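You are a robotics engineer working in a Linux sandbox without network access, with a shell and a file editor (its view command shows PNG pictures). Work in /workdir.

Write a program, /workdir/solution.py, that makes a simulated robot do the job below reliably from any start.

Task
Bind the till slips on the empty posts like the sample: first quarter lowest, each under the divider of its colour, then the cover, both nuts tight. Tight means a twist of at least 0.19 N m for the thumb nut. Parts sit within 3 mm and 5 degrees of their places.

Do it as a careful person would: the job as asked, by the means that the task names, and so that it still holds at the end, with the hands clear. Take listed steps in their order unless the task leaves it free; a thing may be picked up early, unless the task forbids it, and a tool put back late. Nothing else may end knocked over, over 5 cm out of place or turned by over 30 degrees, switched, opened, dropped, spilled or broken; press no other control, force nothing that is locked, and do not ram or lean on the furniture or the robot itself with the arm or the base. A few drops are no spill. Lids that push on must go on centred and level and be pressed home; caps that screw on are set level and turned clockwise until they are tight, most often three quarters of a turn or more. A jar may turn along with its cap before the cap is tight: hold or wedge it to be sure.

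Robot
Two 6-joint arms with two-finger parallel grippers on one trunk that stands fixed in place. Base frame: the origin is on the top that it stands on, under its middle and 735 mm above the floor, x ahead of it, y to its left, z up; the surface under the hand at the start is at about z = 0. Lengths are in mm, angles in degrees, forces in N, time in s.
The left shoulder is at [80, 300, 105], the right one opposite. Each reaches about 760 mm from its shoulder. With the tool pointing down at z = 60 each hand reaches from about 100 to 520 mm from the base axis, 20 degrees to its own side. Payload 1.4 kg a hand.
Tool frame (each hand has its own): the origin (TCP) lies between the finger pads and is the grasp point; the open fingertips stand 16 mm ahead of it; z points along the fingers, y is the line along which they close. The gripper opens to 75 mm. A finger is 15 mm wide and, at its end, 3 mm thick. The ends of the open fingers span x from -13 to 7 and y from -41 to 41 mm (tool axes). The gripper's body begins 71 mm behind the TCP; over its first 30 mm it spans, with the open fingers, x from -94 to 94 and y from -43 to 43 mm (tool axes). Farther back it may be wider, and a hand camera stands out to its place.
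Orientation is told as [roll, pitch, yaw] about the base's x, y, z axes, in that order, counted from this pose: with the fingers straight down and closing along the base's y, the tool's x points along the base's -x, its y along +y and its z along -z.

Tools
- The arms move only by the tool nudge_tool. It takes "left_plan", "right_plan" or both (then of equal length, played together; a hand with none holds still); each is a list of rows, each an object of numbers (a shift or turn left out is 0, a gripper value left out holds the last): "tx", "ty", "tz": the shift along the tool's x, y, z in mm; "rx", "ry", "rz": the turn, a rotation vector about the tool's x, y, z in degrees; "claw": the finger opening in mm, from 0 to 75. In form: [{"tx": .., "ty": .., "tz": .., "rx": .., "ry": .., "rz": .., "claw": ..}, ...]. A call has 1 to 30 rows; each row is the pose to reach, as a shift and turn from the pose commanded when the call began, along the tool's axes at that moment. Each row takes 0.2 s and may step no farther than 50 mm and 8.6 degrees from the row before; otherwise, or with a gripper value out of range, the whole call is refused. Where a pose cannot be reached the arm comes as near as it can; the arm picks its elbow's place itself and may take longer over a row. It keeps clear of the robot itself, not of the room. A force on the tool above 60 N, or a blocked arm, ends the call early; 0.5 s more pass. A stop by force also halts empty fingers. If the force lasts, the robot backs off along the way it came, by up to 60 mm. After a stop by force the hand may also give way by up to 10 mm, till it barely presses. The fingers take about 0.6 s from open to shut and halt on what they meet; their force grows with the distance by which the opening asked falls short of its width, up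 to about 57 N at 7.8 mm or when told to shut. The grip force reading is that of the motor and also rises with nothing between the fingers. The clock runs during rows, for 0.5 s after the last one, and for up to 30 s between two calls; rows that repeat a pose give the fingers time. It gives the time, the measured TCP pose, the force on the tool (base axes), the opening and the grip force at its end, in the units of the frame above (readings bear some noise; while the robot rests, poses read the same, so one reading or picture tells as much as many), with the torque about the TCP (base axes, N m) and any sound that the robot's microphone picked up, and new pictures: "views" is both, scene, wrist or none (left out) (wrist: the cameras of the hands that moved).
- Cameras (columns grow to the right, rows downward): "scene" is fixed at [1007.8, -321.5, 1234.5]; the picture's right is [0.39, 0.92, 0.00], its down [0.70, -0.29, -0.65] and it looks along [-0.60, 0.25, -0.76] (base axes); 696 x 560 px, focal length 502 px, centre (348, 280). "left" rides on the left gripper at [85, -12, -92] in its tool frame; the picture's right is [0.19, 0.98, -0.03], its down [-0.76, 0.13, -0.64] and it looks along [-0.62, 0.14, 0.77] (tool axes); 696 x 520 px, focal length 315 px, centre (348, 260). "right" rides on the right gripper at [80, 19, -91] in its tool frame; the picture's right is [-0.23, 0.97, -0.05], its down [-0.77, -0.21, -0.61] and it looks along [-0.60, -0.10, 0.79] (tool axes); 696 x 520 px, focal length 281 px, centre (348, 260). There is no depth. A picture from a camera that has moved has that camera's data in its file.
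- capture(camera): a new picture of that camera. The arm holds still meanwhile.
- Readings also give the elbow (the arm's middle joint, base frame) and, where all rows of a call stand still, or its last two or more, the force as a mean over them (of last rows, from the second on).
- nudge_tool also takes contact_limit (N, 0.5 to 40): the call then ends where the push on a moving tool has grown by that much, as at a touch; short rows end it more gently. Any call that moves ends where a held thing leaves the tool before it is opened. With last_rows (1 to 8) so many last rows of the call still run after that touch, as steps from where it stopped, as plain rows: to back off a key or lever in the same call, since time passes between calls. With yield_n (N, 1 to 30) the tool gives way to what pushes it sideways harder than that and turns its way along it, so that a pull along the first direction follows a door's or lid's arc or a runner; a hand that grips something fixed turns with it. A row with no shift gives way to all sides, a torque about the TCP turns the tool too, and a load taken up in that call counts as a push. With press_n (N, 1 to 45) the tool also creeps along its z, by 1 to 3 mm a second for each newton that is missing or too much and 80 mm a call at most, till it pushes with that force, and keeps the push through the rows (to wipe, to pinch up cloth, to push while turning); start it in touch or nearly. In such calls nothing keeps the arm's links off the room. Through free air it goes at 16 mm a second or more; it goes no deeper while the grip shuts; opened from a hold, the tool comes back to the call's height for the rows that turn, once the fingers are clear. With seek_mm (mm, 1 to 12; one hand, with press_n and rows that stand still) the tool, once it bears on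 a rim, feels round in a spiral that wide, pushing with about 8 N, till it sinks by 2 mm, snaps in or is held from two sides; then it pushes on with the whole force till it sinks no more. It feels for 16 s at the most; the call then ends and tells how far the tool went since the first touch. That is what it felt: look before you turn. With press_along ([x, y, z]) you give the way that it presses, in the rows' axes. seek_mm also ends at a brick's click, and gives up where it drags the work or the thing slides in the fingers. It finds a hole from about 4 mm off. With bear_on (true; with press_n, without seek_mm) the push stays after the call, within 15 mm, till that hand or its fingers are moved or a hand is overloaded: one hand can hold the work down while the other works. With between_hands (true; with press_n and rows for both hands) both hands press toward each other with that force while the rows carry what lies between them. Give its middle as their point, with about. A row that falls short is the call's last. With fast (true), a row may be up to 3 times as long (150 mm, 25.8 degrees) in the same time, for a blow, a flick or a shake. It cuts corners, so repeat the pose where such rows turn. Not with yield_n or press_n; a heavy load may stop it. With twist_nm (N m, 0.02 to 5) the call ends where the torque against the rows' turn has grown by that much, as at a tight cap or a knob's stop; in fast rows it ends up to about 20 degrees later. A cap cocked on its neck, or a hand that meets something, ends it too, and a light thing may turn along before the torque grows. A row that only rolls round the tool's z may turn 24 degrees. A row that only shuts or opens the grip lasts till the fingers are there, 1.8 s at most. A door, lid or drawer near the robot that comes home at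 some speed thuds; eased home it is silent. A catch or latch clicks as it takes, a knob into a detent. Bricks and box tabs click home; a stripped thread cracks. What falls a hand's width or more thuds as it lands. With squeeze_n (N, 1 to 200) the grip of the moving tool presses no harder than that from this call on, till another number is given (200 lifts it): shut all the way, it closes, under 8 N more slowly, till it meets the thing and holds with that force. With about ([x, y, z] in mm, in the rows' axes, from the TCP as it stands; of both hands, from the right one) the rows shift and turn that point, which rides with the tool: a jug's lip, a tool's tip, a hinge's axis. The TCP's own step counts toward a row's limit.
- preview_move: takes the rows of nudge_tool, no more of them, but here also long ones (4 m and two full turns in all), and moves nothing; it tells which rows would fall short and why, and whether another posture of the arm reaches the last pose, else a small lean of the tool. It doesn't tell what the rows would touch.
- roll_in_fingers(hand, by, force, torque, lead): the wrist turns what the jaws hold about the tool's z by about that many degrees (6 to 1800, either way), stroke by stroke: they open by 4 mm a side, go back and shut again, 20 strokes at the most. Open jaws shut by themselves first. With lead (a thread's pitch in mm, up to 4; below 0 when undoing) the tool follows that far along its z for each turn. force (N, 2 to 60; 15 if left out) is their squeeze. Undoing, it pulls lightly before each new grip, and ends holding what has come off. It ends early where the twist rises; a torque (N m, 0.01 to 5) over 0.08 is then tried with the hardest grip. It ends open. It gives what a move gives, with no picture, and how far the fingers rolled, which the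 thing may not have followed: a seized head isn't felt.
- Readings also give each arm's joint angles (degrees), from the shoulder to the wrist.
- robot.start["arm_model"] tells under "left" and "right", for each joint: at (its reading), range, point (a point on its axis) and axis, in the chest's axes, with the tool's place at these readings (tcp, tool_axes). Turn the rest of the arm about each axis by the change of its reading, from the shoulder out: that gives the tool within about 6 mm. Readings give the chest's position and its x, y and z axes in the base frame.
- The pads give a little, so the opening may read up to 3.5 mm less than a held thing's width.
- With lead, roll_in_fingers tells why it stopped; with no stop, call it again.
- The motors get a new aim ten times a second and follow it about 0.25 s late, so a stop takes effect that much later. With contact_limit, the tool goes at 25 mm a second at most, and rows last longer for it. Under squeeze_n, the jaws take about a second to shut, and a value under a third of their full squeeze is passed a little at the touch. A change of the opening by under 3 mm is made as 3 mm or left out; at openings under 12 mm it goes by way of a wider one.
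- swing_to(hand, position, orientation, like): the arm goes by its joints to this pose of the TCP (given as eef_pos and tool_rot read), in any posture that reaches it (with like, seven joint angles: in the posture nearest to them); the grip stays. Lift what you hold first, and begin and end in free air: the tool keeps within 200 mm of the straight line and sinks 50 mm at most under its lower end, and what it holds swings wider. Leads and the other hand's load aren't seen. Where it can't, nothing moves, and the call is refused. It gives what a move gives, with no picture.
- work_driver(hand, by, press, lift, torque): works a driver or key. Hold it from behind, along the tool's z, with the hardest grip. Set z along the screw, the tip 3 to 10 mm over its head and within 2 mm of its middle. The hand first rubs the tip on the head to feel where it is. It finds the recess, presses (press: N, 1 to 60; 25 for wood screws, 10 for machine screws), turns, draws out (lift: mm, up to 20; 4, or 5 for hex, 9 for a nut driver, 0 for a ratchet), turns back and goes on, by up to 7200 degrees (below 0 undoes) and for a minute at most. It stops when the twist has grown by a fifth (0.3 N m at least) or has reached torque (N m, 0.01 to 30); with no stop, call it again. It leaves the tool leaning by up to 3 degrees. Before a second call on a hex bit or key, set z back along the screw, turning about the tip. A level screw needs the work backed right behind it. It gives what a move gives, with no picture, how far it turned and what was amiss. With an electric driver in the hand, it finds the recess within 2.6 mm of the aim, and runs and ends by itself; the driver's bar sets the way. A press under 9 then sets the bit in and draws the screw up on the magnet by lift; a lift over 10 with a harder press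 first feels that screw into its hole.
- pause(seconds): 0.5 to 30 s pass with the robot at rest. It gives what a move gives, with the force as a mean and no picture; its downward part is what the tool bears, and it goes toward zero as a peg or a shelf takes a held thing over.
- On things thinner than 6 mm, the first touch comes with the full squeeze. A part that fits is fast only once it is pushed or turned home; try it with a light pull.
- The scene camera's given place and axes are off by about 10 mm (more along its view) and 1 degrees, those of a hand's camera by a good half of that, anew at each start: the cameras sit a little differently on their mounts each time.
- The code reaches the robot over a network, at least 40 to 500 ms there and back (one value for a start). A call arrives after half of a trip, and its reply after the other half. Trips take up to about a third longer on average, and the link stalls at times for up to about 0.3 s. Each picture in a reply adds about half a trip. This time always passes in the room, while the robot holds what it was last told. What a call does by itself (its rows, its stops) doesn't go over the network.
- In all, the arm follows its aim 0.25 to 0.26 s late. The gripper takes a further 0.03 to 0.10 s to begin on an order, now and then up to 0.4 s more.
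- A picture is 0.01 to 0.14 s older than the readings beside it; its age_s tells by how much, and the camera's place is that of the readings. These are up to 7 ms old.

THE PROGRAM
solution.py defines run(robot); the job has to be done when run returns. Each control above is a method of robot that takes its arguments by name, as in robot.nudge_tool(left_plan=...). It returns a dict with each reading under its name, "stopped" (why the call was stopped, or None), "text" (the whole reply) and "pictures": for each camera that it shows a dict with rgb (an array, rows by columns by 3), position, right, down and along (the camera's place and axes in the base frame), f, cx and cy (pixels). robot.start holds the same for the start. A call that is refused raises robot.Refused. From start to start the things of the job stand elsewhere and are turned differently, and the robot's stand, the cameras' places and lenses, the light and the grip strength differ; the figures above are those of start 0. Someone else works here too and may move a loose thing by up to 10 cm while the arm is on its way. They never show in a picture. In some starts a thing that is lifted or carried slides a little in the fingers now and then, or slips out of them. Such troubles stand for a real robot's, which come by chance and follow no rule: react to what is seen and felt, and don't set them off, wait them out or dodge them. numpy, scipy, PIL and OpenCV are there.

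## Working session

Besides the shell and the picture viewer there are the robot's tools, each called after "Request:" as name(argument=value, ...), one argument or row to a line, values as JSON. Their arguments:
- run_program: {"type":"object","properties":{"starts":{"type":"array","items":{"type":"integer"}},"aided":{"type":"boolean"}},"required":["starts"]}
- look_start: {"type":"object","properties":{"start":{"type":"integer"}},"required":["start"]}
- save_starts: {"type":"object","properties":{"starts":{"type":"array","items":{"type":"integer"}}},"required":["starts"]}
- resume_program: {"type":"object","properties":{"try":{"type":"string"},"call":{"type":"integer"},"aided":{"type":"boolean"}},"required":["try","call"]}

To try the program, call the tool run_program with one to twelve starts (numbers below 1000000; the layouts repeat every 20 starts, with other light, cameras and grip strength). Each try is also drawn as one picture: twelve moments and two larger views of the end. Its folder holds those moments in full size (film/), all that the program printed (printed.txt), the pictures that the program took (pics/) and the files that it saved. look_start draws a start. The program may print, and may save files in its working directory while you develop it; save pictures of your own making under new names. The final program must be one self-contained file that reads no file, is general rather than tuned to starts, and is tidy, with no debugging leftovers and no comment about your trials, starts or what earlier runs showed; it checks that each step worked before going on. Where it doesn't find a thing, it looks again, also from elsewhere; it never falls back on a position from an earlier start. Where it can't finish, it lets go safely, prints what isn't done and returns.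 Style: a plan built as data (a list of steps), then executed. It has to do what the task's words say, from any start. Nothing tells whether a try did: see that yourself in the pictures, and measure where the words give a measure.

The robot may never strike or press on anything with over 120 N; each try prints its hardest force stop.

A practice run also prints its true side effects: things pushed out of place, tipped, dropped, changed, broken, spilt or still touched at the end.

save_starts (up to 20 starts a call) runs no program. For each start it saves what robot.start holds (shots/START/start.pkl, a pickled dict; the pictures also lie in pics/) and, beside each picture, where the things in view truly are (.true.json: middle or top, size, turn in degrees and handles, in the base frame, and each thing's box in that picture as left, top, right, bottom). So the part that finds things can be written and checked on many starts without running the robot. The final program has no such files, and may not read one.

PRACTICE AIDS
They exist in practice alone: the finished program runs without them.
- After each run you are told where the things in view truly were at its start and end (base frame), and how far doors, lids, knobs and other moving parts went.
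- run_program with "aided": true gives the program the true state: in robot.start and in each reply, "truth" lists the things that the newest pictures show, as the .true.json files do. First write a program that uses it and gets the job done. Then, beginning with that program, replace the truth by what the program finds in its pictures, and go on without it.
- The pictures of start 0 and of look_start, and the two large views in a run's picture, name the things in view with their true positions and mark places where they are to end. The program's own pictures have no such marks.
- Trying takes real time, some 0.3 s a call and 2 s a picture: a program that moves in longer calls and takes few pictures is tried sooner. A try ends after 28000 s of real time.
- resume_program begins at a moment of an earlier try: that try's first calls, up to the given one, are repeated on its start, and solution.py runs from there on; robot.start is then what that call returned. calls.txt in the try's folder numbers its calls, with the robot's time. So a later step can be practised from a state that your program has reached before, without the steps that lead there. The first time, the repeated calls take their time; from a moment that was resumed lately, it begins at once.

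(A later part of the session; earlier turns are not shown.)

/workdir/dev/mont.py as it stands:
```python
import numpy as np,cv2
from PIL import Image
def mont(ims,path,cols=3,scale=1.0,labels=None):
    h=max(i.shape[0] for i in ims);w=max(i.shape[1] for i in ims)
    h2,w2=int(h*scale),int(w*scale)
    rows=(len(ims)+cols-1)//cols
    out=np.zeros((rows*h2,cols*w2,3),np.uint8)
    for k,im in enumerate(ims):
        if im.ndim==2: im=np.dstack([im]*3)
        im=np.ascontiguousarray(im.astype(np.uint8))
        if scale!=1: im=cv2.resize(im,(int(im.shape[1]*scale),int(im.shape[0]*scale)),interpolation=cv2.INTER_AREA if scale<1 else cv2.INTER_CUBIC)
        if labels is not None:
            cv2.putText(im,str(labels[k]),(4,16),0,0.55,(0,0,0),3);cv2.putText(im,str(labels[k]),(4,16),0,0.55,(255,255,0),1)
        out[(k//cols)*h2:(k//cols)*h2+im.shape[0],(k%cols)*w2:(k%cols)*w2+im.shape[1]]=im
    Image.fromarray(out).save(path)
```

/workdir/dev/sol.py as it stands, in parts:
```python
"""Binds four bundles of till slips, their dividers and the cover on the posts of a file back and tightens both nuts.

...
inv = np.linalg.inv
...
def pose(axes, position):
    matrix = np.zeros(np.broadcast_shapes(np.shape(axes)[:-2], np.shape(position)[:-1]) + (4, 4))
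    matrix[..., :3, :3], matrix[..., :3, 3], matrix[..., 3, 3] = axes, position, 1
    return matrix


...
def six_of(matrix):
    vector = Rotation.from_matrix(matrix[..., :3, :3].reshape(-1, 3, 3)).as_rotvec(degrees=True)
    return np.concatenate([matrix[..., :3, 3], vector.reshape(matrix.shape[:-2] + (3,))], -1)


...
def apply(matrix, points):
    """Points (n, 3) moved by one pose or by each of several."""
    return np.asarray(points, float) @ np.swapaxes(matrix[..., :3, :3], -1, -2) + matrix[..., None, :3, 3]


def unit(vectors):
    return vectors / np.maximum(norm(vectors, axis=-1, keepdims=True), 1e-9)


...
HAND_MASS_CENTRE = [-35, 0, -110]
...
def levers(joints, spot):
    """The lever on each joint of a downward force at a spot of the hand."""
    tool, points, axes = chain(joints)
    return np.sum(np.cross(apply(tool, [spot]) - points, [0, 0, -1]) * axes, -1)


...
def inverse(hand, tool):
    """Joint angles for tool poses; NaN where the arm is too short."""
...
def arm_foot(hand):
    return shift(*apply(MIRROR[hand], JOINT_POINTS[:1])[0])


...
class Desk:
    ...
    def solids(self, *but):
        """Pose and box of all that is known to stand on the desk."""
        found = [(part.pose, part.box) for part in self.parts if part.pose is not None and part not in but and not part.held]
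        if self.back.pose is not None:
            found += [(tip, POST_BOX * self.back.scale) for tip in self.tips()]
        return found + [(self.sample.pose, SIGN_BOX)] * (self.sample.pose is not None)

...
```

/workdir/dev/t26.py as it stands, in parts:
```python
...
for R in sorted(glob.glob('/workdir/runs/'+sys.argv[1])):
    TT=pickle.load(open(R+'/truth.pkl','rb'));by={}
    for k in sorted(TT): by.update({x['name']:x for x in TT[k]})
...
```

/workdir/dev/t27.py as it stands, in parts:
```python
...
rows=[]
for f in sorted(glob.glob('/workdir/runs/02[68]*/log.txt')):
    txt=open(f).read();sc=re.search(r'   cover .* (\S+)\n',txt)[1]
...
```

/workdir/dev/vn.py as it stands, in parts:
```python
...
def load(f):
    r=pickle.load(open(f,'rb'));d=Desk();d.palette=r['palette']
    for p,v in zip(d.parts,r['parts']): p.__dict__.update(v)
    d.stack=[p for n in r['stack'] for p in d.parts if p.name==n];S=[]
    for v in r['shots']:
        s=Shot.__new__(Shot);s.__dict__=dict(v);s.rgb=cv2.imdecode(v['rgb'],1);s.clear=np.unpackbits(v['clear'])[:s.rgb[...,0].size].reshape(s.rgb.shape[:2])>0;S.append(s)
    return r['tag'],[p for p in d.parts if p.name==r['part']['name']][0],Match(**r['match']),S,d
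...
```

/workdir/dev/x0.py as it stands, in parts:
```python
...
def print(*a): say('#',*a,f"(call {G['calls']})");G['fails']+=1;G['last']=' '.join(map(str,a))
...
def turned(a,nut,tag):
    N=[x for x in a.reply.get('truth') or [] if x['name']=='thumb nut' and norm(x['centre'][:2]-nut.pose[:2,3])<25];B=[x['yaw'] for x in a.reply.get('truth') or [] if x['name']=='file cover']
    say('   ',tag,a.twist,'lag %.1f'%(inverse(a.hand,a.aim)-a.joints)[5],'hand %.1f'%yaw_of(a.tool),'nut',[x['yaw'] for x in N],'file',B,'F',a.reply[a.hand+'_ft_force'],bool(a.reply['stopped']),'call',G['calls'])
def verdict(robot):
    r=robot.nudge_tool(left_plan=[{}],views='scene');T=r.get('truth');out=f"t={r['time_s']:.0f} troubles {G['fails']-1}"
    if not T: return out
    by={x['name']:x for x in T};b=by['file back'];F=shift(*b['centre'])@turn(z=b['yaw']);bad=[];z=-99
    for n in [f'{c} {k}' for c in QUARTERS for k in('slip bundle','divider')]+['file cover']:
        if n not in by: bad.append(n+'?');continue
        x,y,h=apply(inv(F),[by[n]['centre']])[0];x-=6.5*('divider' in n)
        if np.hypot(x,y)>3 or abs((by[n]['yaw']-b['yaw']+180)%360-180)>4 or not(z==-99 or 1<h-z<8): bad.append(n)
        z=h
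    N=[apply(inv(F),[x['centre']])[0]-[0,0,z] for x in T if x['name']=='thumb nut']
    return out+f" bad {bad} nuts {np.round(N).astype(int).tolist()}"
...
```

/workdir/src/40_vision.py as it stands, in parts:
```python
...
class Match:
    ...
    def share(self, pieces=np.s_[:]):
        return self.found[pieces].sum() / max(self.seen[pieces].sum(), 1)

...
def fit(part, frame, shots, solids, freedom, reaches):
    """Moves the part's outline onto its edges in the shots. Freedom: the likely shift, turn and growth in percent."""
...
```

```bash
cd /workdir && python3 dev/vn.py 029_start114 47 49; sed -n 1,245p src/40_vision.py
```

```text
# ---------------------------------------------------------------- the parts and how they are recognised

# Tints as (log red/green, log blue/green) with the desk pad as neutral, and how widely they scatter.
TINTS = {"yellow": (0.03, -0.65, 0.03), "green": (-0.5, -0.45, 0.03), "blue": (-0.42, 0.42, 0.03),
         "pink": (0.17, 0.04, 0.04), "red": (0.63, -0.02, 0.04), "brown": (0.3, -0.6, 0.06),
         "pale": (-0.06, -0.04, 0.07), "cream": (0.0, -0.28, 0.04), "pad": (0.0, 0.0, 0.06)}
SLIP_TINTS = {"yellow": (0.0, -0.25), "green": (-0.10, -0.15), "blue": (-0.09, 0.05), "pink": (0.10, 0.01)}
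SIZES = {"bundle": (148, 58, 9), "divider": (148, 58, 3), "cover": (151.7, 57.7, 3), "back": (155.5, 63.4, 5.1),
         "sample": (151.7, 57.7, 58.2), "nut": (22, 22, 13)}
LEANS = {"bundle": 4, "divider": 8, "cover": 8, "back": 0.01, "sample": 0.01, "nut": 1}      # how far they may tilt
HOLES = np.array([[-40, 18, 0], [40, 18, 0.0]])
HOLE_RADIUS, NUT_HOLE_RADIUS, POST_RADIUS = 3.4, 2.7, 2.5
POST_HEIGHT = 62.0                                           # above the back's top face
THREAD = 5.0                                                 # how far a nut has to be screwed down
TAB, TAB_PITCH = np.array([13.0, 13.5]), 14.5
LABEL, LABEL_MIDDLE = np.array([100.3, 30.3]), (0, -10, 0.7)


@dataclass(eq=False)
class Part:
    """A thing of the job. Its pose is the middle of its top face, x along the print and y toward the holes."""
    name: str
    kind: str
    colour: str
    tab: float = None
    scale: float = 1.0
    pose: np.ndarray = None
    tint: np.ndarray = None
    held: bool = False
    threaded: bool = False

    @property
    def size(self):
        return np.array(SIZES[self.kind]) * self.scale

    @property
    def box(self):
        length, width, thickness = self.size
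        tab = 0 if self.tab is None else TAB[0] * self.scale
        return np.array([[-length / 2, -width / 2, -thickness], [length / 2 + tab, width / 2, 0]])

    def outline(self):
        """Short pieces of the top face's edges: middle (3), outward normal (3) and length, which is 0 at holes."""
        half = np.array(SIZES[self.kind][:2]) / 2
        if self.kind == "nut":
            return np.vstack([circle([0, 0, 0], half[0], 1, 20), circle([0, 0, 0], NUT_HOLE_RADIUS, -1, 8)])
        pieces = rectangle((0, 0, 0), half, 1)
        if self.tab is not None:
            pieces = [piece for piece in pieces if piece[3] < 1 or abs(piece[1] - self.tab) > TAB[1] / 2]
            pieces += [piece for piece in rectangle((half[0] + TAB[0] / 2, self.tab, 0), TAB / 2, 1) if piece[4]]
        if self.kind in ("cover", "sample"):
            pieces += rectangle(LABEL_MIDDLE, LABEL / 2, -1)
        if self.kind in ("bundle", "divider", "cover") and not self.threaded:
            pieces += [circle(hole, HOLE_RADIUS, -1, 10) for hole in HOLES]
        return np.vstack(pieces)


def rectangle(middle, half, outward):
    pieces = []
    for normal in np.array([[1, 0], [0, 1], [-1, 0], [0, -1]]):
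        length = 2 * abs(half @ normal[::-1]) - 4
        count = int(length / 9)
        for along in ((np.arange(count) + 0.5) / count - 0.5) * length:
            pieces.append([*(middle + np.r_[half * normal + along * normal[::-1], 0]), *(outward * normal), 0, length / count])
    return pieces


def circle(middle, radius, outward, count):
    ways = rotation(grid([0], [0], np.arange(count) * 360 / count))[:, :, 0]
    return np.c_[middle + radius * ways, outward * ways, np.full(count, 2.0 * (outward > 0))]


def tint(rgb):
    logs = np.log(np.asarray(rgb, np.float32) + 2)
    return logs[..., [0, 2]] - logs[..., 1:2]


def tint_gap(tints, wanted, spread):
    """Squared distance between tints, lenient about how strong they are."""
    strength = norm(wanted)
    way = wanted / strength if strength else np.array([1.0, 0])
    along, across = (tints - wanted) @ way, (tints - wanted) @ (way[::-1] * [1, -1])
    return (along / (spread + 0.25 * strength)) ** 2 + (across / (spread + 0.1 * strength)) ** 2


def colour_shares(rgb, shot, palette):
    """For each pixel, how likely it is to be of each colour of the palette."""
    dusk = np.clip(0.55 * np.percentile(shot.rgb[::8, ::8].max(-1), 95), 100, 140)
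    tints, bright = tint(rgb) - shot.neutral, np.clip((rgb.max(-1) - dusk) / 40 + 0.5, 0.001, 0.999)
    shades = dict.fromkeys(("pale", "pink", "cream", "table"), bright)
    shades.update(pad=1 - bright, red=np.clip((0.8 * dusk - rgb[..., 1]) / 40 + 0.5, 0.001, 1))
    odds = []
    for name, (*wanted, spread) in palette.items():
        odds.append(shades.get(name, 1) * (1 + tint_gap(tints, np.array(wanted), spread) / 8) ** -5
                    / (spread + 0.25 * norm(wanted)) / (spread + 0.1 * norm(wanted)))
    return np.stack(odds, -1) / np.sum(odds, 0)[..., None]


def pixel_values(image, pixels):
    flat = pixels.reshape(len(pixels), -1, 2).astype(np.float32)
    return cv2.remap(image, flat, None, cv2.INTER_CUBIC, borderMode=cv2.BORDER_REPLICATE).reshape(
        pixels.shape[:-1] + (3,)).astype(float)


def behind(eye, points, solids):
    """Which points are hidden from the eye by solids, each given as a pose and a box."""
    hidden = np.zeros(len(points), bool)
    for frame, box in solids:
        start, ends = apply(inv(frame), [eye]), apply(inv(frame), points)
        cuts = (box[:, None] + np.array([[[-2, -2, 0]], [[2, 2, 0]]]) - start) / (ends - start + 1e-9)
        enter, leave = cuts.min(0).max(1), cuts.max(0).min(1)
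        hidden |= (enter < leave) & (leave > 0) & (enter < 1 - 2.5 / norm(ends - start, axis=1))
    return hidden


def in_view(shot, points, solids):
    return shot.shows(shot.project(points)) & ~behind(shot.camera[:3, 3], points, solids)


def face_values(shot, frame, spots, solids):
    """Colours at those spots of a face that the shot shows."""
    points = apply(frame, spots)
    return pixel_values(shot.rgb, shot.project(points))[in_view(shot, points, solids)]


def face_colour(part, frame, shot, solids):
    pieces = part.outline()
    values = face_values(shot, frame, (pieces[:, :3] - 3 * pieces[:, 3:6]) * part.scale, solids)
    if len(values) < 8:
        return None
    likeness = (1 + tint_gap(tint(values) - shot.neutral, part.tint, 0.12) / 4) ** -3
    if part.colour != "red":
        likeness *= np.minimum(values.max(1) / 170, 1) ** 3
    return np.median(values[likeness >= 0.5 * np.percentile(likeness, 80)], 0)


def edge_offsets(shot, points, normals, spans, colour, gloss, reach):
    """Looks across pieces of an outline for the edge of a face. Gives pixel normals, offsets and how clear they are."""
    middles = shot.project(points)
    along = shot.project(points + unit(spans)) - middles
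    across = unit(along)[:, ::-1] * [1, -1]
    zoom = np.sum((shot.project(points + normals) - middles) * across, 1)
    across, limit = across * np.sign(zoom)[:, None], np.clip(np.abs(zoom) * reach, 1.5, 30)[:, None]
    offsets = np.arange(-limit.max() - 6, limit.max() + 2, 0.5)
    rows = np.linspace(-0.5, 0.5, 5)[:, None, None] * (along * norm(spans, axis=1, keepdims=True))[:, None, None]
    profile = pixel_values(shot.rgb, middles[:, None, None] + rows + offsets[:, None] * across[:, None, None]).mean(1)
    light = colour.max() / 2.2 * (profile / colour.max()) ** 2.2
    change = norm(ndimage.gaussian_filter1d(light, 1.3, axis=1, order=1), axis=2)
    strength = change ** 2 / (change ** 2 + (0.8 + norm(colour) / 110) ** 2)
    inside = np.roll(profile, 4, 1)
    unlike = tint_gap(tint(inside) - shot.neutral, tint(colour) - shot.neutral, 0.07)
    unlike += (np.log(norm(inside + 1, axis=2) / norm(colour)) / 0.3) ** 2
    earlier = np.roll(ndimage.maximum_filter1d(change, 5, axis=1), 7, 1)
    before, after = np.roll(change, 1, 1), np.roll(change, -1, 1)
    clearness = strength / (1 + unlike / 4 / gloss ** 2) ** 2 / (1 + (2.5 * earlier / np.minimum(change + 0.1, 20)) ** 2)
    clearness *= (change >= before) & (change > after) & (np.abs(offsets) <= limit)
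    best = np.arange(len(points)), np.argmax(clearness / (1 + (offsets / limit) ** 2), 1)
    fine = 0.25 * (before - after)[best] / np.minimum((before + after - 2 * change)[best], -1e-6)
    return across, offsets[best[1]] + np.clip(fine, -0.3, 0.3), clearness[best], np.abs(zoom)


@dataclass
class Match:
    """A part's outline fitted to pictures."""
    pose: np.ndarray
    scale: float
    tint: np.ndarray
    seen: np.ndarray                                         # for each piece of the outline: in how many shots
    found: np.ndarray                                        # and in how many of them an edge lies there

    def share(self, pieces=np.s_[:]):
        return self.found[pieces].sum() / max(self.seen[pieces].sum(), 1)

    def firm(self, part):
        """Whether edges were found both along the part and across it."""
        if part.kind == "nut":
            return self.found.sum() > 5 and self.share() > 0.42 and self.suits(part)
        sides = np.abs(part.outline()[:, 4]) > 0.7
        return all(self.found[pieces].sum() > 2 and self.share(pieces) > 0.4 for pieces in (sides, ~sides))

    def suits(self, part):
        if part.colour == "red":
            return self.tint[0] > 0.37
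        if part.kind == "nut":
            return self.tint[0] > -0.1 and self.tint.sum() < 0.15
        return tint_gap(self.tint, part.tint, 0.07 if part.kind == "divider" else 0.15) < 6

    @property
    def score(self):
        return np.mean((1.5 * self.found - 0.5 * self.seen) / np.maximum(self.seen, 1))


def fit(part, frame, shots, solids, freedom, reaches):
    """Moves the part's outline onto its edges in the shots. Freedom: the likely shift, turn and growth in percent."""
    pieces, values, small = part.outline(), np.zeros(7), 1e-3
    spans = np.cross([0, 0, 1], pieces[:, 3:6]) * np.maximum(pieces[:, 6:], 1)

    def placed(trial):
        return apply(frame @ motion(trial[:6]), pieces[:, :3] * part.scale * (1 + trial[6] / 100))

    for reach in reaches:
        now = frame @ motion(values[:6])
        trials = np.array([placed(values + step) for step in np.vstack([np.zeros(7), small * np.eye(7)])])
        normals, table, tints = pieces[:, 3:6] @ now[:3, :3].T, [np.zeros((0, 11))], [(*part.tint, 1e-6)]
        for shot in shots:
            colour, seen = face_colour(part, now, shot, solids), np.flatnonzero(in_view(shot, trials[0], solids))
            if colour is not None and len(seen):
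                across, *measures = edge_offsets(shot, trials[0, seen], normals[seen], spans[seen] @ now[:3, :3].T, colour,
                                                 3 if part.kind == "nut" else 1, np.where(pieces[seen, 6] > 0, reach, min(reach, 3)))
                pixels = shot.project(trials[:, seen])
                tints.append((*(tint(colour) - shot.neutral), len(seen) * (0.1 if colour.max() > 250 else 1)))
                table.append(np.column_stack([np.sum((pixels[1:] - pixels[0]) * across, 2).T / small, *measures, seen]))
        slopes, (offsets, clearness, zoom, numbers) = np.vstack(table)[:, :7], np.vstack(table)[:, 7:].T
        step, stiffness = np.zeros(7), np.array(freedom, float) ** -2
        for slack in (1, 0.5, 0.25, 0.15, 0.15):
            tolerance = np.maximum(zoom * reach * slack, 0.4)
            weights = clearness / tolerance ** 2 / (1 + ((offsets - slopes @ step) / tolerance) ** 2 / 3) ** 2
            step = np.linalg.solve(slopes.T @ (slopes * weights[:, None]) + np.diag(stiffness),
                                   slopes.T @ (weights * offsets) - stiffness * values)
        values += step
    found = (np.abs(offsets - slopes @ step) < np.maximum(0.8, 0.4 * zoom)) & (clearness > 0.15)
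    counts = [np.bincount(numbers.astype(int), weights, len(pieces)) for weights in (None, found)]
    fit.last = numbers, (offsets - slopes @ step) / zoom, clearness, zoom   #DEV
    mean_tint = np.average(np.array(tints)[:, :2], 0, np.array(tints)[:, 2])
    return Match(frame @ motion(values[:6]), part.scale * (1 + values[6] / 100), mean_tint, *counts)


def directions(layers, softness):
    """Where a picture has edges: the cosine and sine of twice their angle, fading for faint ones."""
    down, right = (cv2.Sobel(np.float32(layers), -1, k, 1 - k).reshape(*layers.shape[:2], -1) / 8 for k in (0, 1))
    return np.stack([np.sum(down ** 2 - right ** 2, 2), np.sum(2 * down * right, 2)]) / (
        np.sum(down ** 2 + right ** 2, 2) + softness ** 2)


def marks(image):
    """Splits a top view at 1 mm a pixel into its plain colours and its print, holes and edges."""
    smooth = cv2.GaussianBlur(image, (0, 0), 0.7)
    plain = cv2.morphologyEx(smooth, cv2.MORPH_CLOSE, disc(2))
    ink = cv2.blur(np.float32((image[..., 1] < 0.85 * plain[..., 1]) & (plain[..., 1] > 120)), (25, 25))
    level = np.float32(smooth.max(2))
    holes = 1 - cv2.blur(level, (4, 4)) / (cv2.erode(level, disc(6) - np.pad(disc(5), 1)) + 1)
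    return plain, np.stack([np.minimum(ink / 0.03, 1), cv2.dilate(np.clip(4 * holes - 0.6, 0, 1), disc(4)),
                            *directions(smooth, 8)], -1)
```

View /workdir/v/a.png

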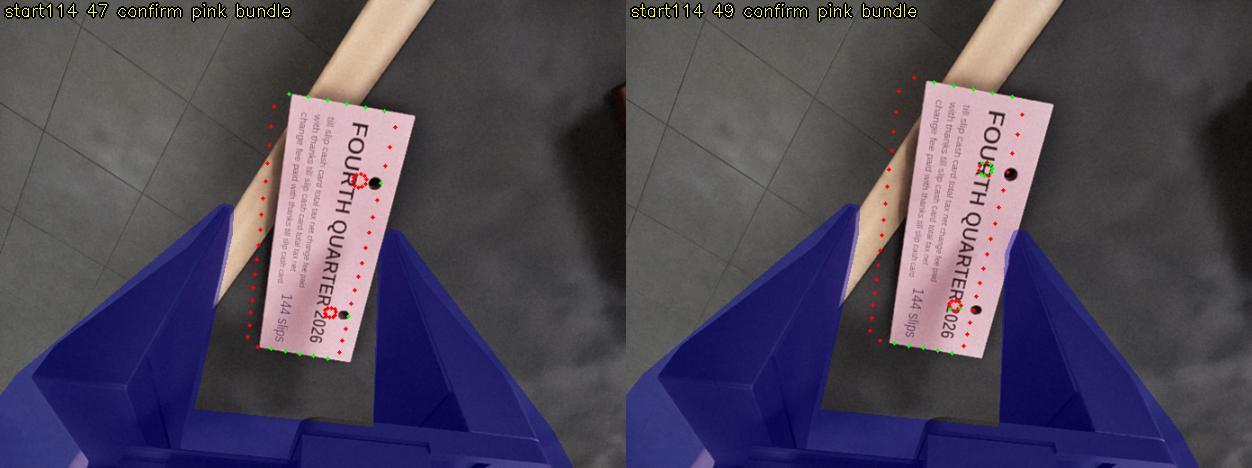

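```bash
cd /workdir && sed -n 305,337p src/40_vision.py; sed -n 1,62p src/20_calibration.py; cat > dev/t28.py <<'E'
import sys;sys.path.insert(0,'/workdir/dev')
from vn import *
for n in (47,49,51,53):
    t,p,m,S,d=load(f'/workdir/runs/029_start114/n{n:03d}.pkl');s=S[0]
    m=fit(p,p.pose,S,d.solids(p),(8,8,8,8,8,4,.01),(13,9,6,4,3,2,1.5,1))
    true_tool=p.pose@inv(m.pose)@s.tool
    print(n,s.joints,six_of(inv(p.pose)@m.pose),round(m.share(),2),'tool err',six_of(inv(s.tool)@true_tool),'dq',inverse('left',true_tool)-inverse('left',s.tool),'lev',levers(s.joints,HAND_MASS_CENTRE))
E
python3 dev/t28.py
```

```text
            yield frame


def best_shots(shots, frame, half, count=5):
    """The shots that look most steeply on a place."""
    spots = apply(frame, grid([-half[0], 0, half[0]], [-half[1], half[1]], [0]))
    worth = [np.mean(shot.shows(shot.project(spots)) * unit(shot.camera[:3, 3] - spots)[:, 2] ** 3) for shot in shots]
    return [shots[k] for k in np.argsort(worth)[::-1][:count] if worth[k] > 0.25 * max(worth)]


def label_contrast(part, frame, shots, solids):
    """How much lighter than the red around the holes a board is where the label or the lettering belongs."""
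    ratios = []
    for shot in shots:
        label, plain = (face_values(shot, frame, grid(np.arange(-45, 46, 2), rows, [0]) * part.scale, solids)
                        for rows in (np.arange(-20, -3, 2), np.arange(10, 25, 2)))
        if min(len(label), len(plain)) > 40:
            ratios.append(np.mean(label[:, 1] > 2 * np.percentile(plain[:, 1], 30)))
    return np.median(ratios) if ratios else 0.0


def locate(part, start, shots, solids, growth=0.01):
    """Fits the part to the shots from a rough pose that may be the wrong way round."""
    views, lean = best_shots(shots, start, part.size / 2), LEANS[part.kind]
    reaches = (5, 3, 2, 1) if part.kind == "nut" else (10, 7, 5, 3)
    rough = fit(part, start, views, solids, (15, 15, 10, lean, lean, 8, growth), reaches).pose
    ways = [fit(part, rough @ turn(z=flip), views, solids, (4, 4, 4, lean / 2, lean / 2, 3, growth), reaches[1:] + (1.5, 1))
            for flip in (0, 180)]
    if part.kind == "back":
        return max(ways, key=lambda match: label_contrast(part, match.pose, views, solids))
    return max(ways, key=lambda match: match.score)


# ---------------------------------------------------------------- pictures and calibration

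# What is unknown about an arm, with its usual size: joint offsets, the camera's seat, the arm's seat on the desk.
ERROR_SIZES = np.array([1.5, 0.6, 0.6, 1.5, 1.5, 2] + [4, 4, 9, 0.4, 0.4, 0.25] + [2, 2, 2, 0.3, 0.3, 0.01])
POSE_NOISE = np.array([0.3, 0.3, 0.3, 0.06, 0.06, 0.06])
DESK = np.array([[70, -620], [700, 780.0]])                  # the area in which things are looked for

FINGER = np.array([[5.5, 0, 16], [5.5, 3, 16], [-7, 0, 16], [-7, 3, 16], [-20, 18, -25], [6, 0, -61], [6, 27, -61],
                   [-52, 29, -60], [-56, 0, -60], [10, 0, -76], [6, 27, -76], [-56, 0, -76]])      # y counts from its inner face
PALM = grid([-90, 0], [-60, 60], [-62, -100])


def tool_pose(hand, errors, joints):
    """Where the tool truly is when the joints read so."""
    joints = np.asarray(joints, float)
    return arm_seat(hand, errors) @ forward(hand, joints + errors[..., :6] + sag(joints))


def arm_foot(hand):
    return shift(*apply(MIRROR[hand], JOINT_POINTS[:1])[0])


def arm_seat(hand, errors):
    return arm_foot(hand) @ motion(errors[..., 12:]) @ inv(arm_foot(hand))


def reseated(hand, errors, change):
    """The same errors for a base frame in which everything is moved by the change."""
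    return np.r_[errors[:12], six_of(inv(arm_foot(hand)) @ change @ arm_seat(hand, errors) @ arm_foot(hand))]


class Shot:
    """A picture of a hand camera with the readings that belong to it."""

    def __init__(self, hand, picture, mount, opening, drift, errors):
        self.hand, self.rgb, self.mount, self.opening = hand, np.ascontiguousarray(picture["rgb"]), mount, opening
        self.lens = np.array([[picture["f"], 0, picture["cx"] - 0.5], [0, picture["f"], picture["cy"] - 0.5], [0, 0, 1]])
        self.joints = inverse(hand, self.stated_pose(picture) @ inv(mount))
        self.joints[0] -= BASE_PLAY * drift
        self.place(errors)

    @staticmethod
    def stated_pose(picture):
        axes = np.stack([picture["right"], picture["down"], picture["along"]], 1)
        return pose(Rotation.from_matrix(axes).as_matrix(), picture["position"])

    def camera_for(self, errors, noise):
        return tool_pose(self.hand, errors, self.joints) @ self.mount @ motion(errors[..., 6:12]) @ motion(noise)

    def place(self, errors, noise=np.zeros(6)):
        """Sets the true camera and tool poses, and the mask of what the hand itself leaves in view."""
        self.camera = self.camera_for(errors, noise)
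        self.tool = self.camera @ inv(self.mount @ motion(errors[6:12]))
        fingers = [(FINGER + [0, self.opening / 2, 0]) * [1, side, 1] for side in (-1, 1)]
        self.clear = ~self.cover([apply(self.tool, solid) for solid in fingers + [PALM]], 4)

    def project(self, points):
        local = (np.asarray(points, float) - self.camera[:3, 3]) @ self.camera[:3, :3]
        return local[..., :2] / np.maximum(local[..., 2:], 5) * self.lens[0, 0] + self.lens[:2, 2]

    def rays(self, pixels):
        """Directions of pixels in the camera's own axes."""
47 [ -0.6  55.3  42.9  77.4  76.0 107.4] [ 2.4  7.4  1.4  0.1 -0.2  0.1] 1.0 tool err [ 1.6 -7.2  2.3  0.1  0.2  0.1] dq [-0.1  3.2 -5.6  2.3 -0.2 -0.1] lev [  0.0 480.5 263.3  12.3  21.9  -0.0]
49 [ -1.2  56.1  41.9  78.1  76.2 107.1] [ 1.1  8.4  1.7  0.1 -0.2 -0.1] 1.0 tool err [ 0.3 -8.2  2.3  0.1  0.2 -0.1] dq [-0.3  3.6 -6.4  2.7 -0.2 -0.1] lev [  0.0 481.4 262.2  11.3  21.7   0.0]
51 [ -1.1  55.9  42.0  78.3  76.5 107.8] [ 1.6  8.0  1.5  0.2  0.2 -0.2] 1.0 tool err [ 1.2 -7.7  2.3  0.3 -0.2 -0.2] dq [-0.0  3.4 -6.1  2.5  0.3  0.2] lev [  0.0 480.8 262.2  11.3  21.4   0.1]
53 [ -1.2  56.0  41.9  78.1  76.0 107.1] [ 2.2  8.3  1.8  0.1 -0.3 -0.1] 1.0 tool err [ 1.3 -8.2  2.7  0.1  0.3 -0.1] dq [-0.2  3.8 -6.6  2.7 -0.3 -0.1] lev [  0.0 481.2 262.4  11.4  21.9   0.0]
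```

```bash
cd /workdir && cat > dev/t29.py <<'E'
import sys;sys.path.insert(0,'/workdir/dev')
from vn import *
import re
rows=[]
for run in sorted(glob.glob('/workdir/runs/02[689]*')):
    T=pickle.load(open(run+'/truth.pkl','rb'))[0];by={x['name']:x for x in T}
    st=sorted(glob.glob(run+'/state*.pkl'),key=lambda f:int(re.findall(r'\d+',f)[-1]))[0]
    arms,parts,*_=pickle.load(open(st,'rb'));A=[];B=[];N=[]
    for v in parts:
        n={'back':'file back','cover':'file cover'}.get(v['name'],v['name'].replace('bundle','slip bundle'))
        if n in by:
            A.append(apply(v['pose'],[[6.5*v['scale']*('divider' in n),0,0]])[0,:2]);B.append(by[n]['centre'][:2]);N.append(v['name'])
    a,b=[np.array(x)@[1,1j] for x in (A,B)];k=np.vdot(b-b.mean(),a-a.mean())/np.vdot(b-b.mean(),b-b.mean())
    res=a-a.mean()-k/abs(k)*(b-b.mean())
    print(run[-12:],'scale %.4f'%abs(k),'res',np.abs(res),'e',arms[0]['errors'][1:4])
    seen=set()
    for l in open(run+'/log.txt'):
        m=re.match(r'\s*(\d+) confirm (\w+ bundle)',l)
        if m and m[2] not in seen:
            seen.add(m[2]);t,p,_,S,d=load(f'{run}/n{int(m[1]):03d}.pkl');s=S[0]
            if s.joints[2]>60: continue
            mm=fit(p,p.pose,S,d.solids(p),(8,8,8,8,8,4,.01),(13,9,6,4,3,2,1.5,1))
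            e=(p.pose@inv(mm.pose)@s.tool-s.tool)[:3,3];r=unit((s.tool-arm_foot(s.hand))[:2,3]);q=res[N.index(p.name)]
            print('     ',s.hand[0],s.joints,'radial %.1f z %.1f'%(e[:2]@r,e[2]),'survey radial %.1f'%(r@[q.real,q.imag]),round(mm.share(),2))
E
python3 dev/t29.py
```

```text
026_start108 scale 0.9979 res [0.3 0.9 0.7 0.5 0.9 1.0 0.4 0.5 0.2 0.6] e [ 0.3  0.3 -2.7]
      l [-11.5  55.0  40.5  77.1  87.2 -18.7] radial -1.6 z -1.1 survey radial -0.5 1.0
      l [ -16.3   62.5   35.1   69.0  112.6 -115.6] radial -0.1 z -2.5 survey radial -0.2 1.0
      l [28.6 52.6 43.7 68.7 94.2 24.4] radial -0.8 z 0.7 survey radial -0.5 1.0
      l [-4.4 60.2 36.2 80.2 68.2 93.2] radial 0.4 z -2.3 survey radial -0.1 1.0
026_start109 scale 0.9992 res [0.2 0.2 0.4 0.6 0.7 0.4 0.5 0.4 0.3 0.7] e [0.3 0.2 1.8]
      l [ -6.2  42.9  59.6  75.1  90.7 -13.6] radial -0.8 z -0.2 survey radial -0.3 1.0
      l [32.1 51.4 43.2 74.3 93.5 29.0] radial -0.4 z 0.3 survey radial -0.2 1.0
      l [-31.2  54.2  39.0  73.8  87.7 -31.5] radial -1.5 z -0.5 survey radial -0.2 1.0
026_start110 scale 1.0007 res [0.8 0.1 0.5 0.1 0.4 0.3 0.2 0.4 0.6 0.2] e [-0.1  0.0 -3.3]
      l [ 5.0 44.8 56.0 75.3 92.3 15.2] radial -1.5 z -0.2 survey radial 0.2 1.0
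      r [28.4 53.1 42.2 69.8 93.0 18.4] radial -0.4 z 0.8 survey radial -0.2 1.0
      l [-18.6  52.1  43.9  81.3  86.1 -44.5] radial -1.9 z 0.2 survey radial 0.1 1.0
026_start111 scale 0.9989 res [0.4 0.1 0.8 0.2 0.7 0.6 0.4 0.4 0.6 0.5] e [-0.5  0.6 -0.6]
      l [22.4 52.5 42.6 75.2 92.8 18.1] radial -1.6 z -0.0 survey radial -0.1 1.0
      l [-2.8 52.1 43.0 76.8 92.5 15.4] radial -1.5 z -0.3 survey radial -0.2 1.0
      r [ 7.5 47.9 52.0 80.2 89.0 14.5] radial -3.4 z -0.1 survey radial 0.4 1.0
028_start108 scale 0.9989 res [0.2 0.7 0.5 0.4 0.4 0.6 0.3 0.5 0.2 0.4] e [ 0.4  0.0 -2.5]
      l [-11.5  53.6  42.5  75.8  87.4 -18.6] radial -1.5 z -0.7 survey radial -0.2 1.0
      l [ -16.2   65.2   30.0   71.8  112.6 -115.8] radial 1.5 z -3.4 survey radial -0.2 1.0
      l [28.9 53.2 41.7 69.9 94.6 24.3] radial -0.7 z 0.4 survey radial -0.4 1.0
      l [-4.6 64.3 29.8 83.4 68.4 92.9] radial 2.3 z -4.2 survey radial 0.1 1.0
028_start110 scale 1.0006 res [0.9 0.2 0.5 0.1 0.4 0.3 0.2 0.3 0.5 0.2] e [-0.0  0.1 -3.4]
      l [ 4.9 45.1 56.6 74.9 92.3 14.9] radial -1.8 z -0.3 survey radial 0.2 1.0
      r [28.7 52.3 43.6 68.9 92.9 18.7] radial -0.8 z 0.6 survey radial -0.1 1.0
      l [-18.9  53.2  42.2  82.4  86.0 -44.7] radial -1.6 z -0.8 survey radial 0.1 1.0
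      l [-5.8 44.9 56.6 74.2 91.0  0.8] radial -1.6 z -0.5 survey radial 0.4 1.0
028_start112 scale 0.9985 res [0.6 0.4 0.4 0.4 0.3 0.6 0.9 0.2 0.5 0.8] e [-0.0 -0.3 -1.8]
      l [-40.2  58.9  32.4  82.9  92.0  89.6] radial -1.0 z -0.1 survey radial -0.3 0.91
      l [24.0 52.6 42.2 75.5 94.5 25.1] radial -1.0 z 0.6 survey radial -0.6 1.0
      l [-6.7 53.2 41.8 82.2 92.1 18.1] radial -1.4 z -0.4 survey radial 0.1 1.0
      l [-20.6  52.0  43.7  74.5  90.7 -14.7] radial -1.7 z 0.0 survey radial -0.0 1.0
028_start113 scale 1.0002 res [0.6 0.3 0.7 0.4 0.3 0.2 0.3 0.2 0.4 0.6] e [ 0.1 -0.3  1.9]
      l [ 35.4  50.9  44.1  75.4  82.6 -56.1] radial -1.9 z -0.3 survey radial 0.4 1.0
029_start114 scale 1.0010 res [0.8 0.4 0.6 0.3 0.6 0.7 0.5 0.6 0.4 0.7] e [-0.5 -0.3 -4.4]
      l [-31.9  60.2  32.0  70.4  65.8 -44.5] radial 8.1 z -2.6 survey radial -0.0 1.0
      l [-15.3  52.2  44.3  83.4  96.1  85.4] radial 5.6 z -1.6 survey radial 0.1 1.0
      l [ -0.6  55.3  42.9  77.4  76.0 107.4] radial 7.4 z -1.2 survey radial 0.3 1.0
029_start115 scale 1.0002 res [0.4 0.4 0.1 0.7 0.2 0.1 0.2 0.3 0.3 0.2] e [ 0.1 -0.0 -0.1]
      l [11.9 51.2 47.4 81.4 88.5 21.7] radial -0.5 z -0.5 survey radial -0.0 0.09
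      l [ 0.3 45.9 55.7 71.5 89.8  1.1] radial -0.8 z -0.7 survey radial 0.1 1.0
      l [26.9 52.2 43.8 77.4 92.4 31.4] radial -0.9 z 0.3 survey radial -0.2 1.0
029_start116 scale 0.9997 res [0.6 0.1 0.6 0.5 0.6 0.6 0.5 0.5 0.1 0.4] e [-0.3  0.3 -2.8]
      l [-49.3  48.4  51.9  82.9  88.0  63.8] radial -1.2 z -0.1 survey radial 0.1 1.0
      l [27.1 50.7 46.4 83.1 89.6 32.3] radial -0.6 z 0.4 survey radial 0.0 1.0
029_start117 scale 1.0002 res [0.1 0.2 0.2 0.8 0.4 0.7 0.4 0.3 0.3 0.2] e [ 0.1  0.7 -0.2]
      l [-29.1  50.5  47.6  76.7  82.3 -20.7] radial -1.1 z 0.5 survey radial 0.3 1.0
      l [39.6 52.8 43.2 75.0 90.9 35.3] radial -1.0 z -0.2 survey radial 0.1 1.0
```

```bash
cd /workdir && cat > dev/t30.py <<'E'
import sys;sys.path.insert(0,'/workdir/dev')
from vn import *
import re
run='/workdir/runs/029_start114'
st=sorted(glob.glob(run+'/state*.pkl'),key=lambda f:int(re.findall(r'\d+',f)[-1]))[0]
arms,parts,*_=pickle.load(open(st,'rb'));print(arms[0]['errors'],arms[1]['errors'],sep='\n')
for l in open(run+'/log.txt'):
    m=re.match(r'\s*(\d+) confirm ',l)
    if m and int(m[1])<48:
        t,p,_,S,d=load(f'{run}/n{int(m[1]):03d}.pkl');s=S[0]
        mm=fit(p,p.pose,S[:1],d.solids(p),(8,8,8,8,8,4,.01),(13,9,6,4,3,2,1.5,1))
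        e=(p.pose@inv(mm.pose)@s.tool-s.tool)[:3,3];r=unit((s.tool-arm_foot(s.hand))[:2,3])
        print(m[1],p.name[:10],s.hand[0],s.joints.round().astype(int),'radial %.1f z %.1f'%(e[:2]@r,e[2]),round(mm.share(),2))
E
python3 dev/t30.py; grep -E "down short|peck" runs/029_start114/log.txt | awk '{printf "%s %s; ",$1,$3}'
```

```text
[ 1.6 -0.5 -0.3 -4.4  0.7  2.7  4.2  3.7  0.2  0.7  0.4 -0.0 -2.2  1.6  1.6  0.4 -0.3  0.0]
[-1.8  0.2  0.5 -2.0 -1.6  3.6  3.3 -3.0  1.6  0.7  0.0  0.0 -1.0 -2.4  0.1  0.1 -1.3 -0.0]
0 yellow bun l [ 9 34 76 75 89 -9] radial -0.4 z -0.4 1.0
2 yellow bun l [-66  14 104  65  83 -82] radial 0.7 z 0.8 1.0
6 back l [ 16  32  69  76  86 -15] radial -0.9 z -0.2 1.0
8 blue divid r [ 33   1 116  61  98  81] radial -0.2 z 1.0 0.98
10 yellow div l [55 33 74 73 88 17] radial -0.6 z 0.6 1.0
14 yellow bun l [ 17  33  69  76  87 -15] radial 0.1 z -0.0 1.0
16 green bund l [-32  60  32  70  66 -44] radial 8.1 z -2.6 1.0
17 green bund l [-32  55  41  66  66 -45] radial -3.3 z 1.1 1.0
19 green bund l [-76  26  89  63  89  -2] radial 0.8 z -0.0 1.0
23 yellow div l [ 17  33  68  76  88 -14] radial -0.0 z -0.4 1.0
25 green divi r [ 18  42  59  78  88 -36] radial -0.7 z 0.0 1.0
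27 green divi l [ 68  18  99  70  95 112] radial -0.1 z -4.6 1.0
28 green divi l [ 69  17  99  68 100 107] radial -0.7 z -0.5 0.98
32 green bund l [ 17  33  69  75  87 -15] radial 0.3 z -0.1 1.0
34 blue bundl l [-15  52  44  83  96  85] radial 5.6 z -1.6 1.0
35 blue bundl l [-16  51  47  83  96  85] radial -0.5 z -0.0 1.0
39 green divi l [ 17  34  68  76  88 -15] radial 0.7 z -0.8 1.0
41 blue divid l [ 48 -11 130  60  84 -43] radial -0.3 z 0.9 0.92
45 blue bundl l [ 17  33  68  76  87 -15] radial 0.5 z 0.0 1.0
47 pink bundl l [ -1  55  43  77  76 107] radial 7.4 z -1.2 1.0
down 0.5; down 0.0; peck -0.4; down 0.6; down 3.1; peck 0.5; down 0.4; down 0.3; peck 0.2; down -0.1; down -0.1; peck 1.7; down -0.9; peck 0.7; down 3.5; peck 1.1; 
```

```bash
cd /workdir; grep -B4 -A2 "not seen in the hand" runs/029_start115/log.txt | cut -c1-170; grep -A75 "## bind the green divider" runs/029_start116/log.txt | grep -v settle | awk '/peck/{n++; if(n%7!=1 && n%7!=4) next} {print}' | cut -c1-150 | head -40
```

```text
 10 confirm pink divider [ 1.1  0.4  0.8  0.1 -0.1 -0.1] sh 0.95 1.00 n 58 dt 0.06 
    settle [ 0.2  0.8 -0.1 -0.3  0.0  0.2] False
    down short 0.4 at [-0.4  0.9  2.6] F [0.3, -0.5, 1.9]
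 11 held pink divider [ 0.6  1.4 -0.2  0.1  0.2  0.2] sh 0.76 0.35 n 50 dt 0.02 NO
# bind the yellow divider: the pink divider is not seen in the hand (call 118)
    put short 0.6 at [-1.6 -1.5 -0.6] F [1.0, 0.1, 1.4]
    leg yellow divider right off 16 lean 0 roll 0 last True cost 1.6 at [ 313.2 -277.4    6.8] call 123
## bind the green divider call 136
    leg green divider right off 0 lean 35 roll 0 last True cost 7.6 at [ 428.4 -211.7    2.2] call 136
 20 confirm green divider [ 0.3  1.3 -0.4 -0.9  0.4  0.1] sh 1.00 0.95 n 64 dt 0.10 
    down short 0.7 at [-2.3  1.7  1.2] F [0.7, -1.3, 2.1]
 21 held green divider [-0.8 -0.2 -0.8  0.1 -0.8 -0.3] sh 0.69 0.45 n 51 dt 0.07 
 22 held green divider [ 0.4  0.1 -0.3 -0.5 -0.1 -0.2] sh 0.67 0.45 n 52 dt 0.02 
 23 confirm green bundle [ 0.8  0.4  0.0 -0.0 -0.0  0.0] sh 1.00 1.00 n 20 dt 0.10 
    peck short 5.7 at [-0.7  0.0  2.3] [0.0 0.0 0.0] F [-2.7, -1.2, 3.4]
    peck short 5.9 at [-2.3 -0.1  1.0] [-1.2 -0.5 -0.8] F [2.6, 2.2, 3.1]
 24 held green divider [-0.1 -0.2  1.0  0.3  0.7  0.4] sh 0.71 0.45 n 50 dt 0.03 
 25 confirm green bundle [-0.6  0.1  0.6 -0.0 -0.0 -0.0] sh 0.86 1.00 n 27 dt 0.07 
    peck short 6.7 at [0.5 0.2 1.9] [0.0 0.0 0.0] F [4.2, 5.4, 1.4]
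    peck short 6.0 at [-1.5  1.5  1.4] [-0.3  1.9 -0.2] F [-2.9, -2.9, 1.2]
 26 held green divider [ 0.2 -0.1  0.1  0.2  0.2  0.1] sh 0.68 0.45 n 50 dt 0.03 
 27 confirm green bundle [ 0.2 -0.7 -0.3 -0.0 -0.0 -0.0] sh 0.81 1.00 n 27 dt 0.05 
    peck short 6.4 at [ 0.0 -0.1  2.0] [ 0.0 -0.0 -0.0] F [1.2, 2.7, 1.8]
    peck short 6.1 at [-2.4 -1.4  0.6] [-1.2 -1.0 -0.8] F [-0.4, -0.4, 1.2]
# bind the green divider: the green divider does not go on the posts (call 230)
    put short 2.7 at [ 0.4  1.4 -3.0] F [-0.4, -0.1, 1.9]
    leg green divider left off 0 lean 0 roll 0 last True cost 0.5 at [216.0 136.0   3.2] call 235
 28 confirm green divider [-0.7 -0.4 -1.4  0.1  0.2  0.1] sh 1.00 1.00 n 59 dt 0.01 
    down short 3.2 at [-0.7  1.3 -0.2] F [-1.4, 0.7, 5.6]
 29 held green divider [ 0.1 -1.9  0.3 -0.3  0.1  0.3] sh 0.89 1.00 n 48 dt 0.00 
 30 held green divider [ 0.2 -0.1 -0.3 -0.1  0.1  0.1] sh 0.89 1.00 n 48 dt 0.05 
 31 held green divider [ 0.3 -0.0 -0.0  0.0 -0.0 -0.0] sh 0.85 1.00 n 48 dt 0.01 
 32 confirm green bundle [-0.8 -0.2 -0.9 -0.0  0.0  0.0] sh 1.00 1.00 n 39 dt 0.00 
    peck short 2.3 at [-0.0 -0.1  5.7] [0.0 0.0 0.0] F [-0.2, -0.4, 0.6]
    seat short -0.3 at [-0.1  0.1  0.3] F [-0.3, -0.3, 0.6]
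 33 sits green divider [ 0.6 -0.4  0.4  0.0  0.0  0.1] sh 1.00 1.00 n 37 dt 0.01 
## bind the blue bundle call 261
    leg blue bundle left off 0 lean 0 roll 0 last True cost 0.7 at [434.2  60.1   9.6] call 261
 34 confirm blue bundle [-0.6  0.2 -0.3 -0.1  0.1 -0.0] sh 1.00 1.00 n 58 dt 0.01 
```

```bash
cd /workdir && python3 dev/vn.py 029_start116 22 23 029_start115 11 028_start113 7; grep -A75 "## bind the green divider" runs/029_start116/log.txt | grep peck | awk '{printf "%s ",$3}'; grep -h " held " runs/02[689]*/log.txt | grep -v nut | awk '{for(i=1;i<=NF;i++) if($i=="sh" && $(i+2)<0.6) printf "%s/%s ", $(i+1),$(i+2)}'
```

```text
5.7 5.9 6.1 5.9 6.2 6.1 5.8 6.7 6.5 6.2 6.0 6.4 6.3 6.7 6.4 6.7 6.3 6.1 6.5 6.2 6.7 2.3 0.78/0.56 0.79/0.56 0.59/0.50 0.85/0.56 0.70/0.50 0.77/0.56 0.85/0.44 0.79/0.59 0.77/0.50 0.86/0.39 0.79/0.45 0.80/0.57 0.85/0.46 0.76/0.35 0.63/0.52 0.83/0.45 0.69/0.45 0.67/0.45 0.71/0.45 0.68/0.45 
```

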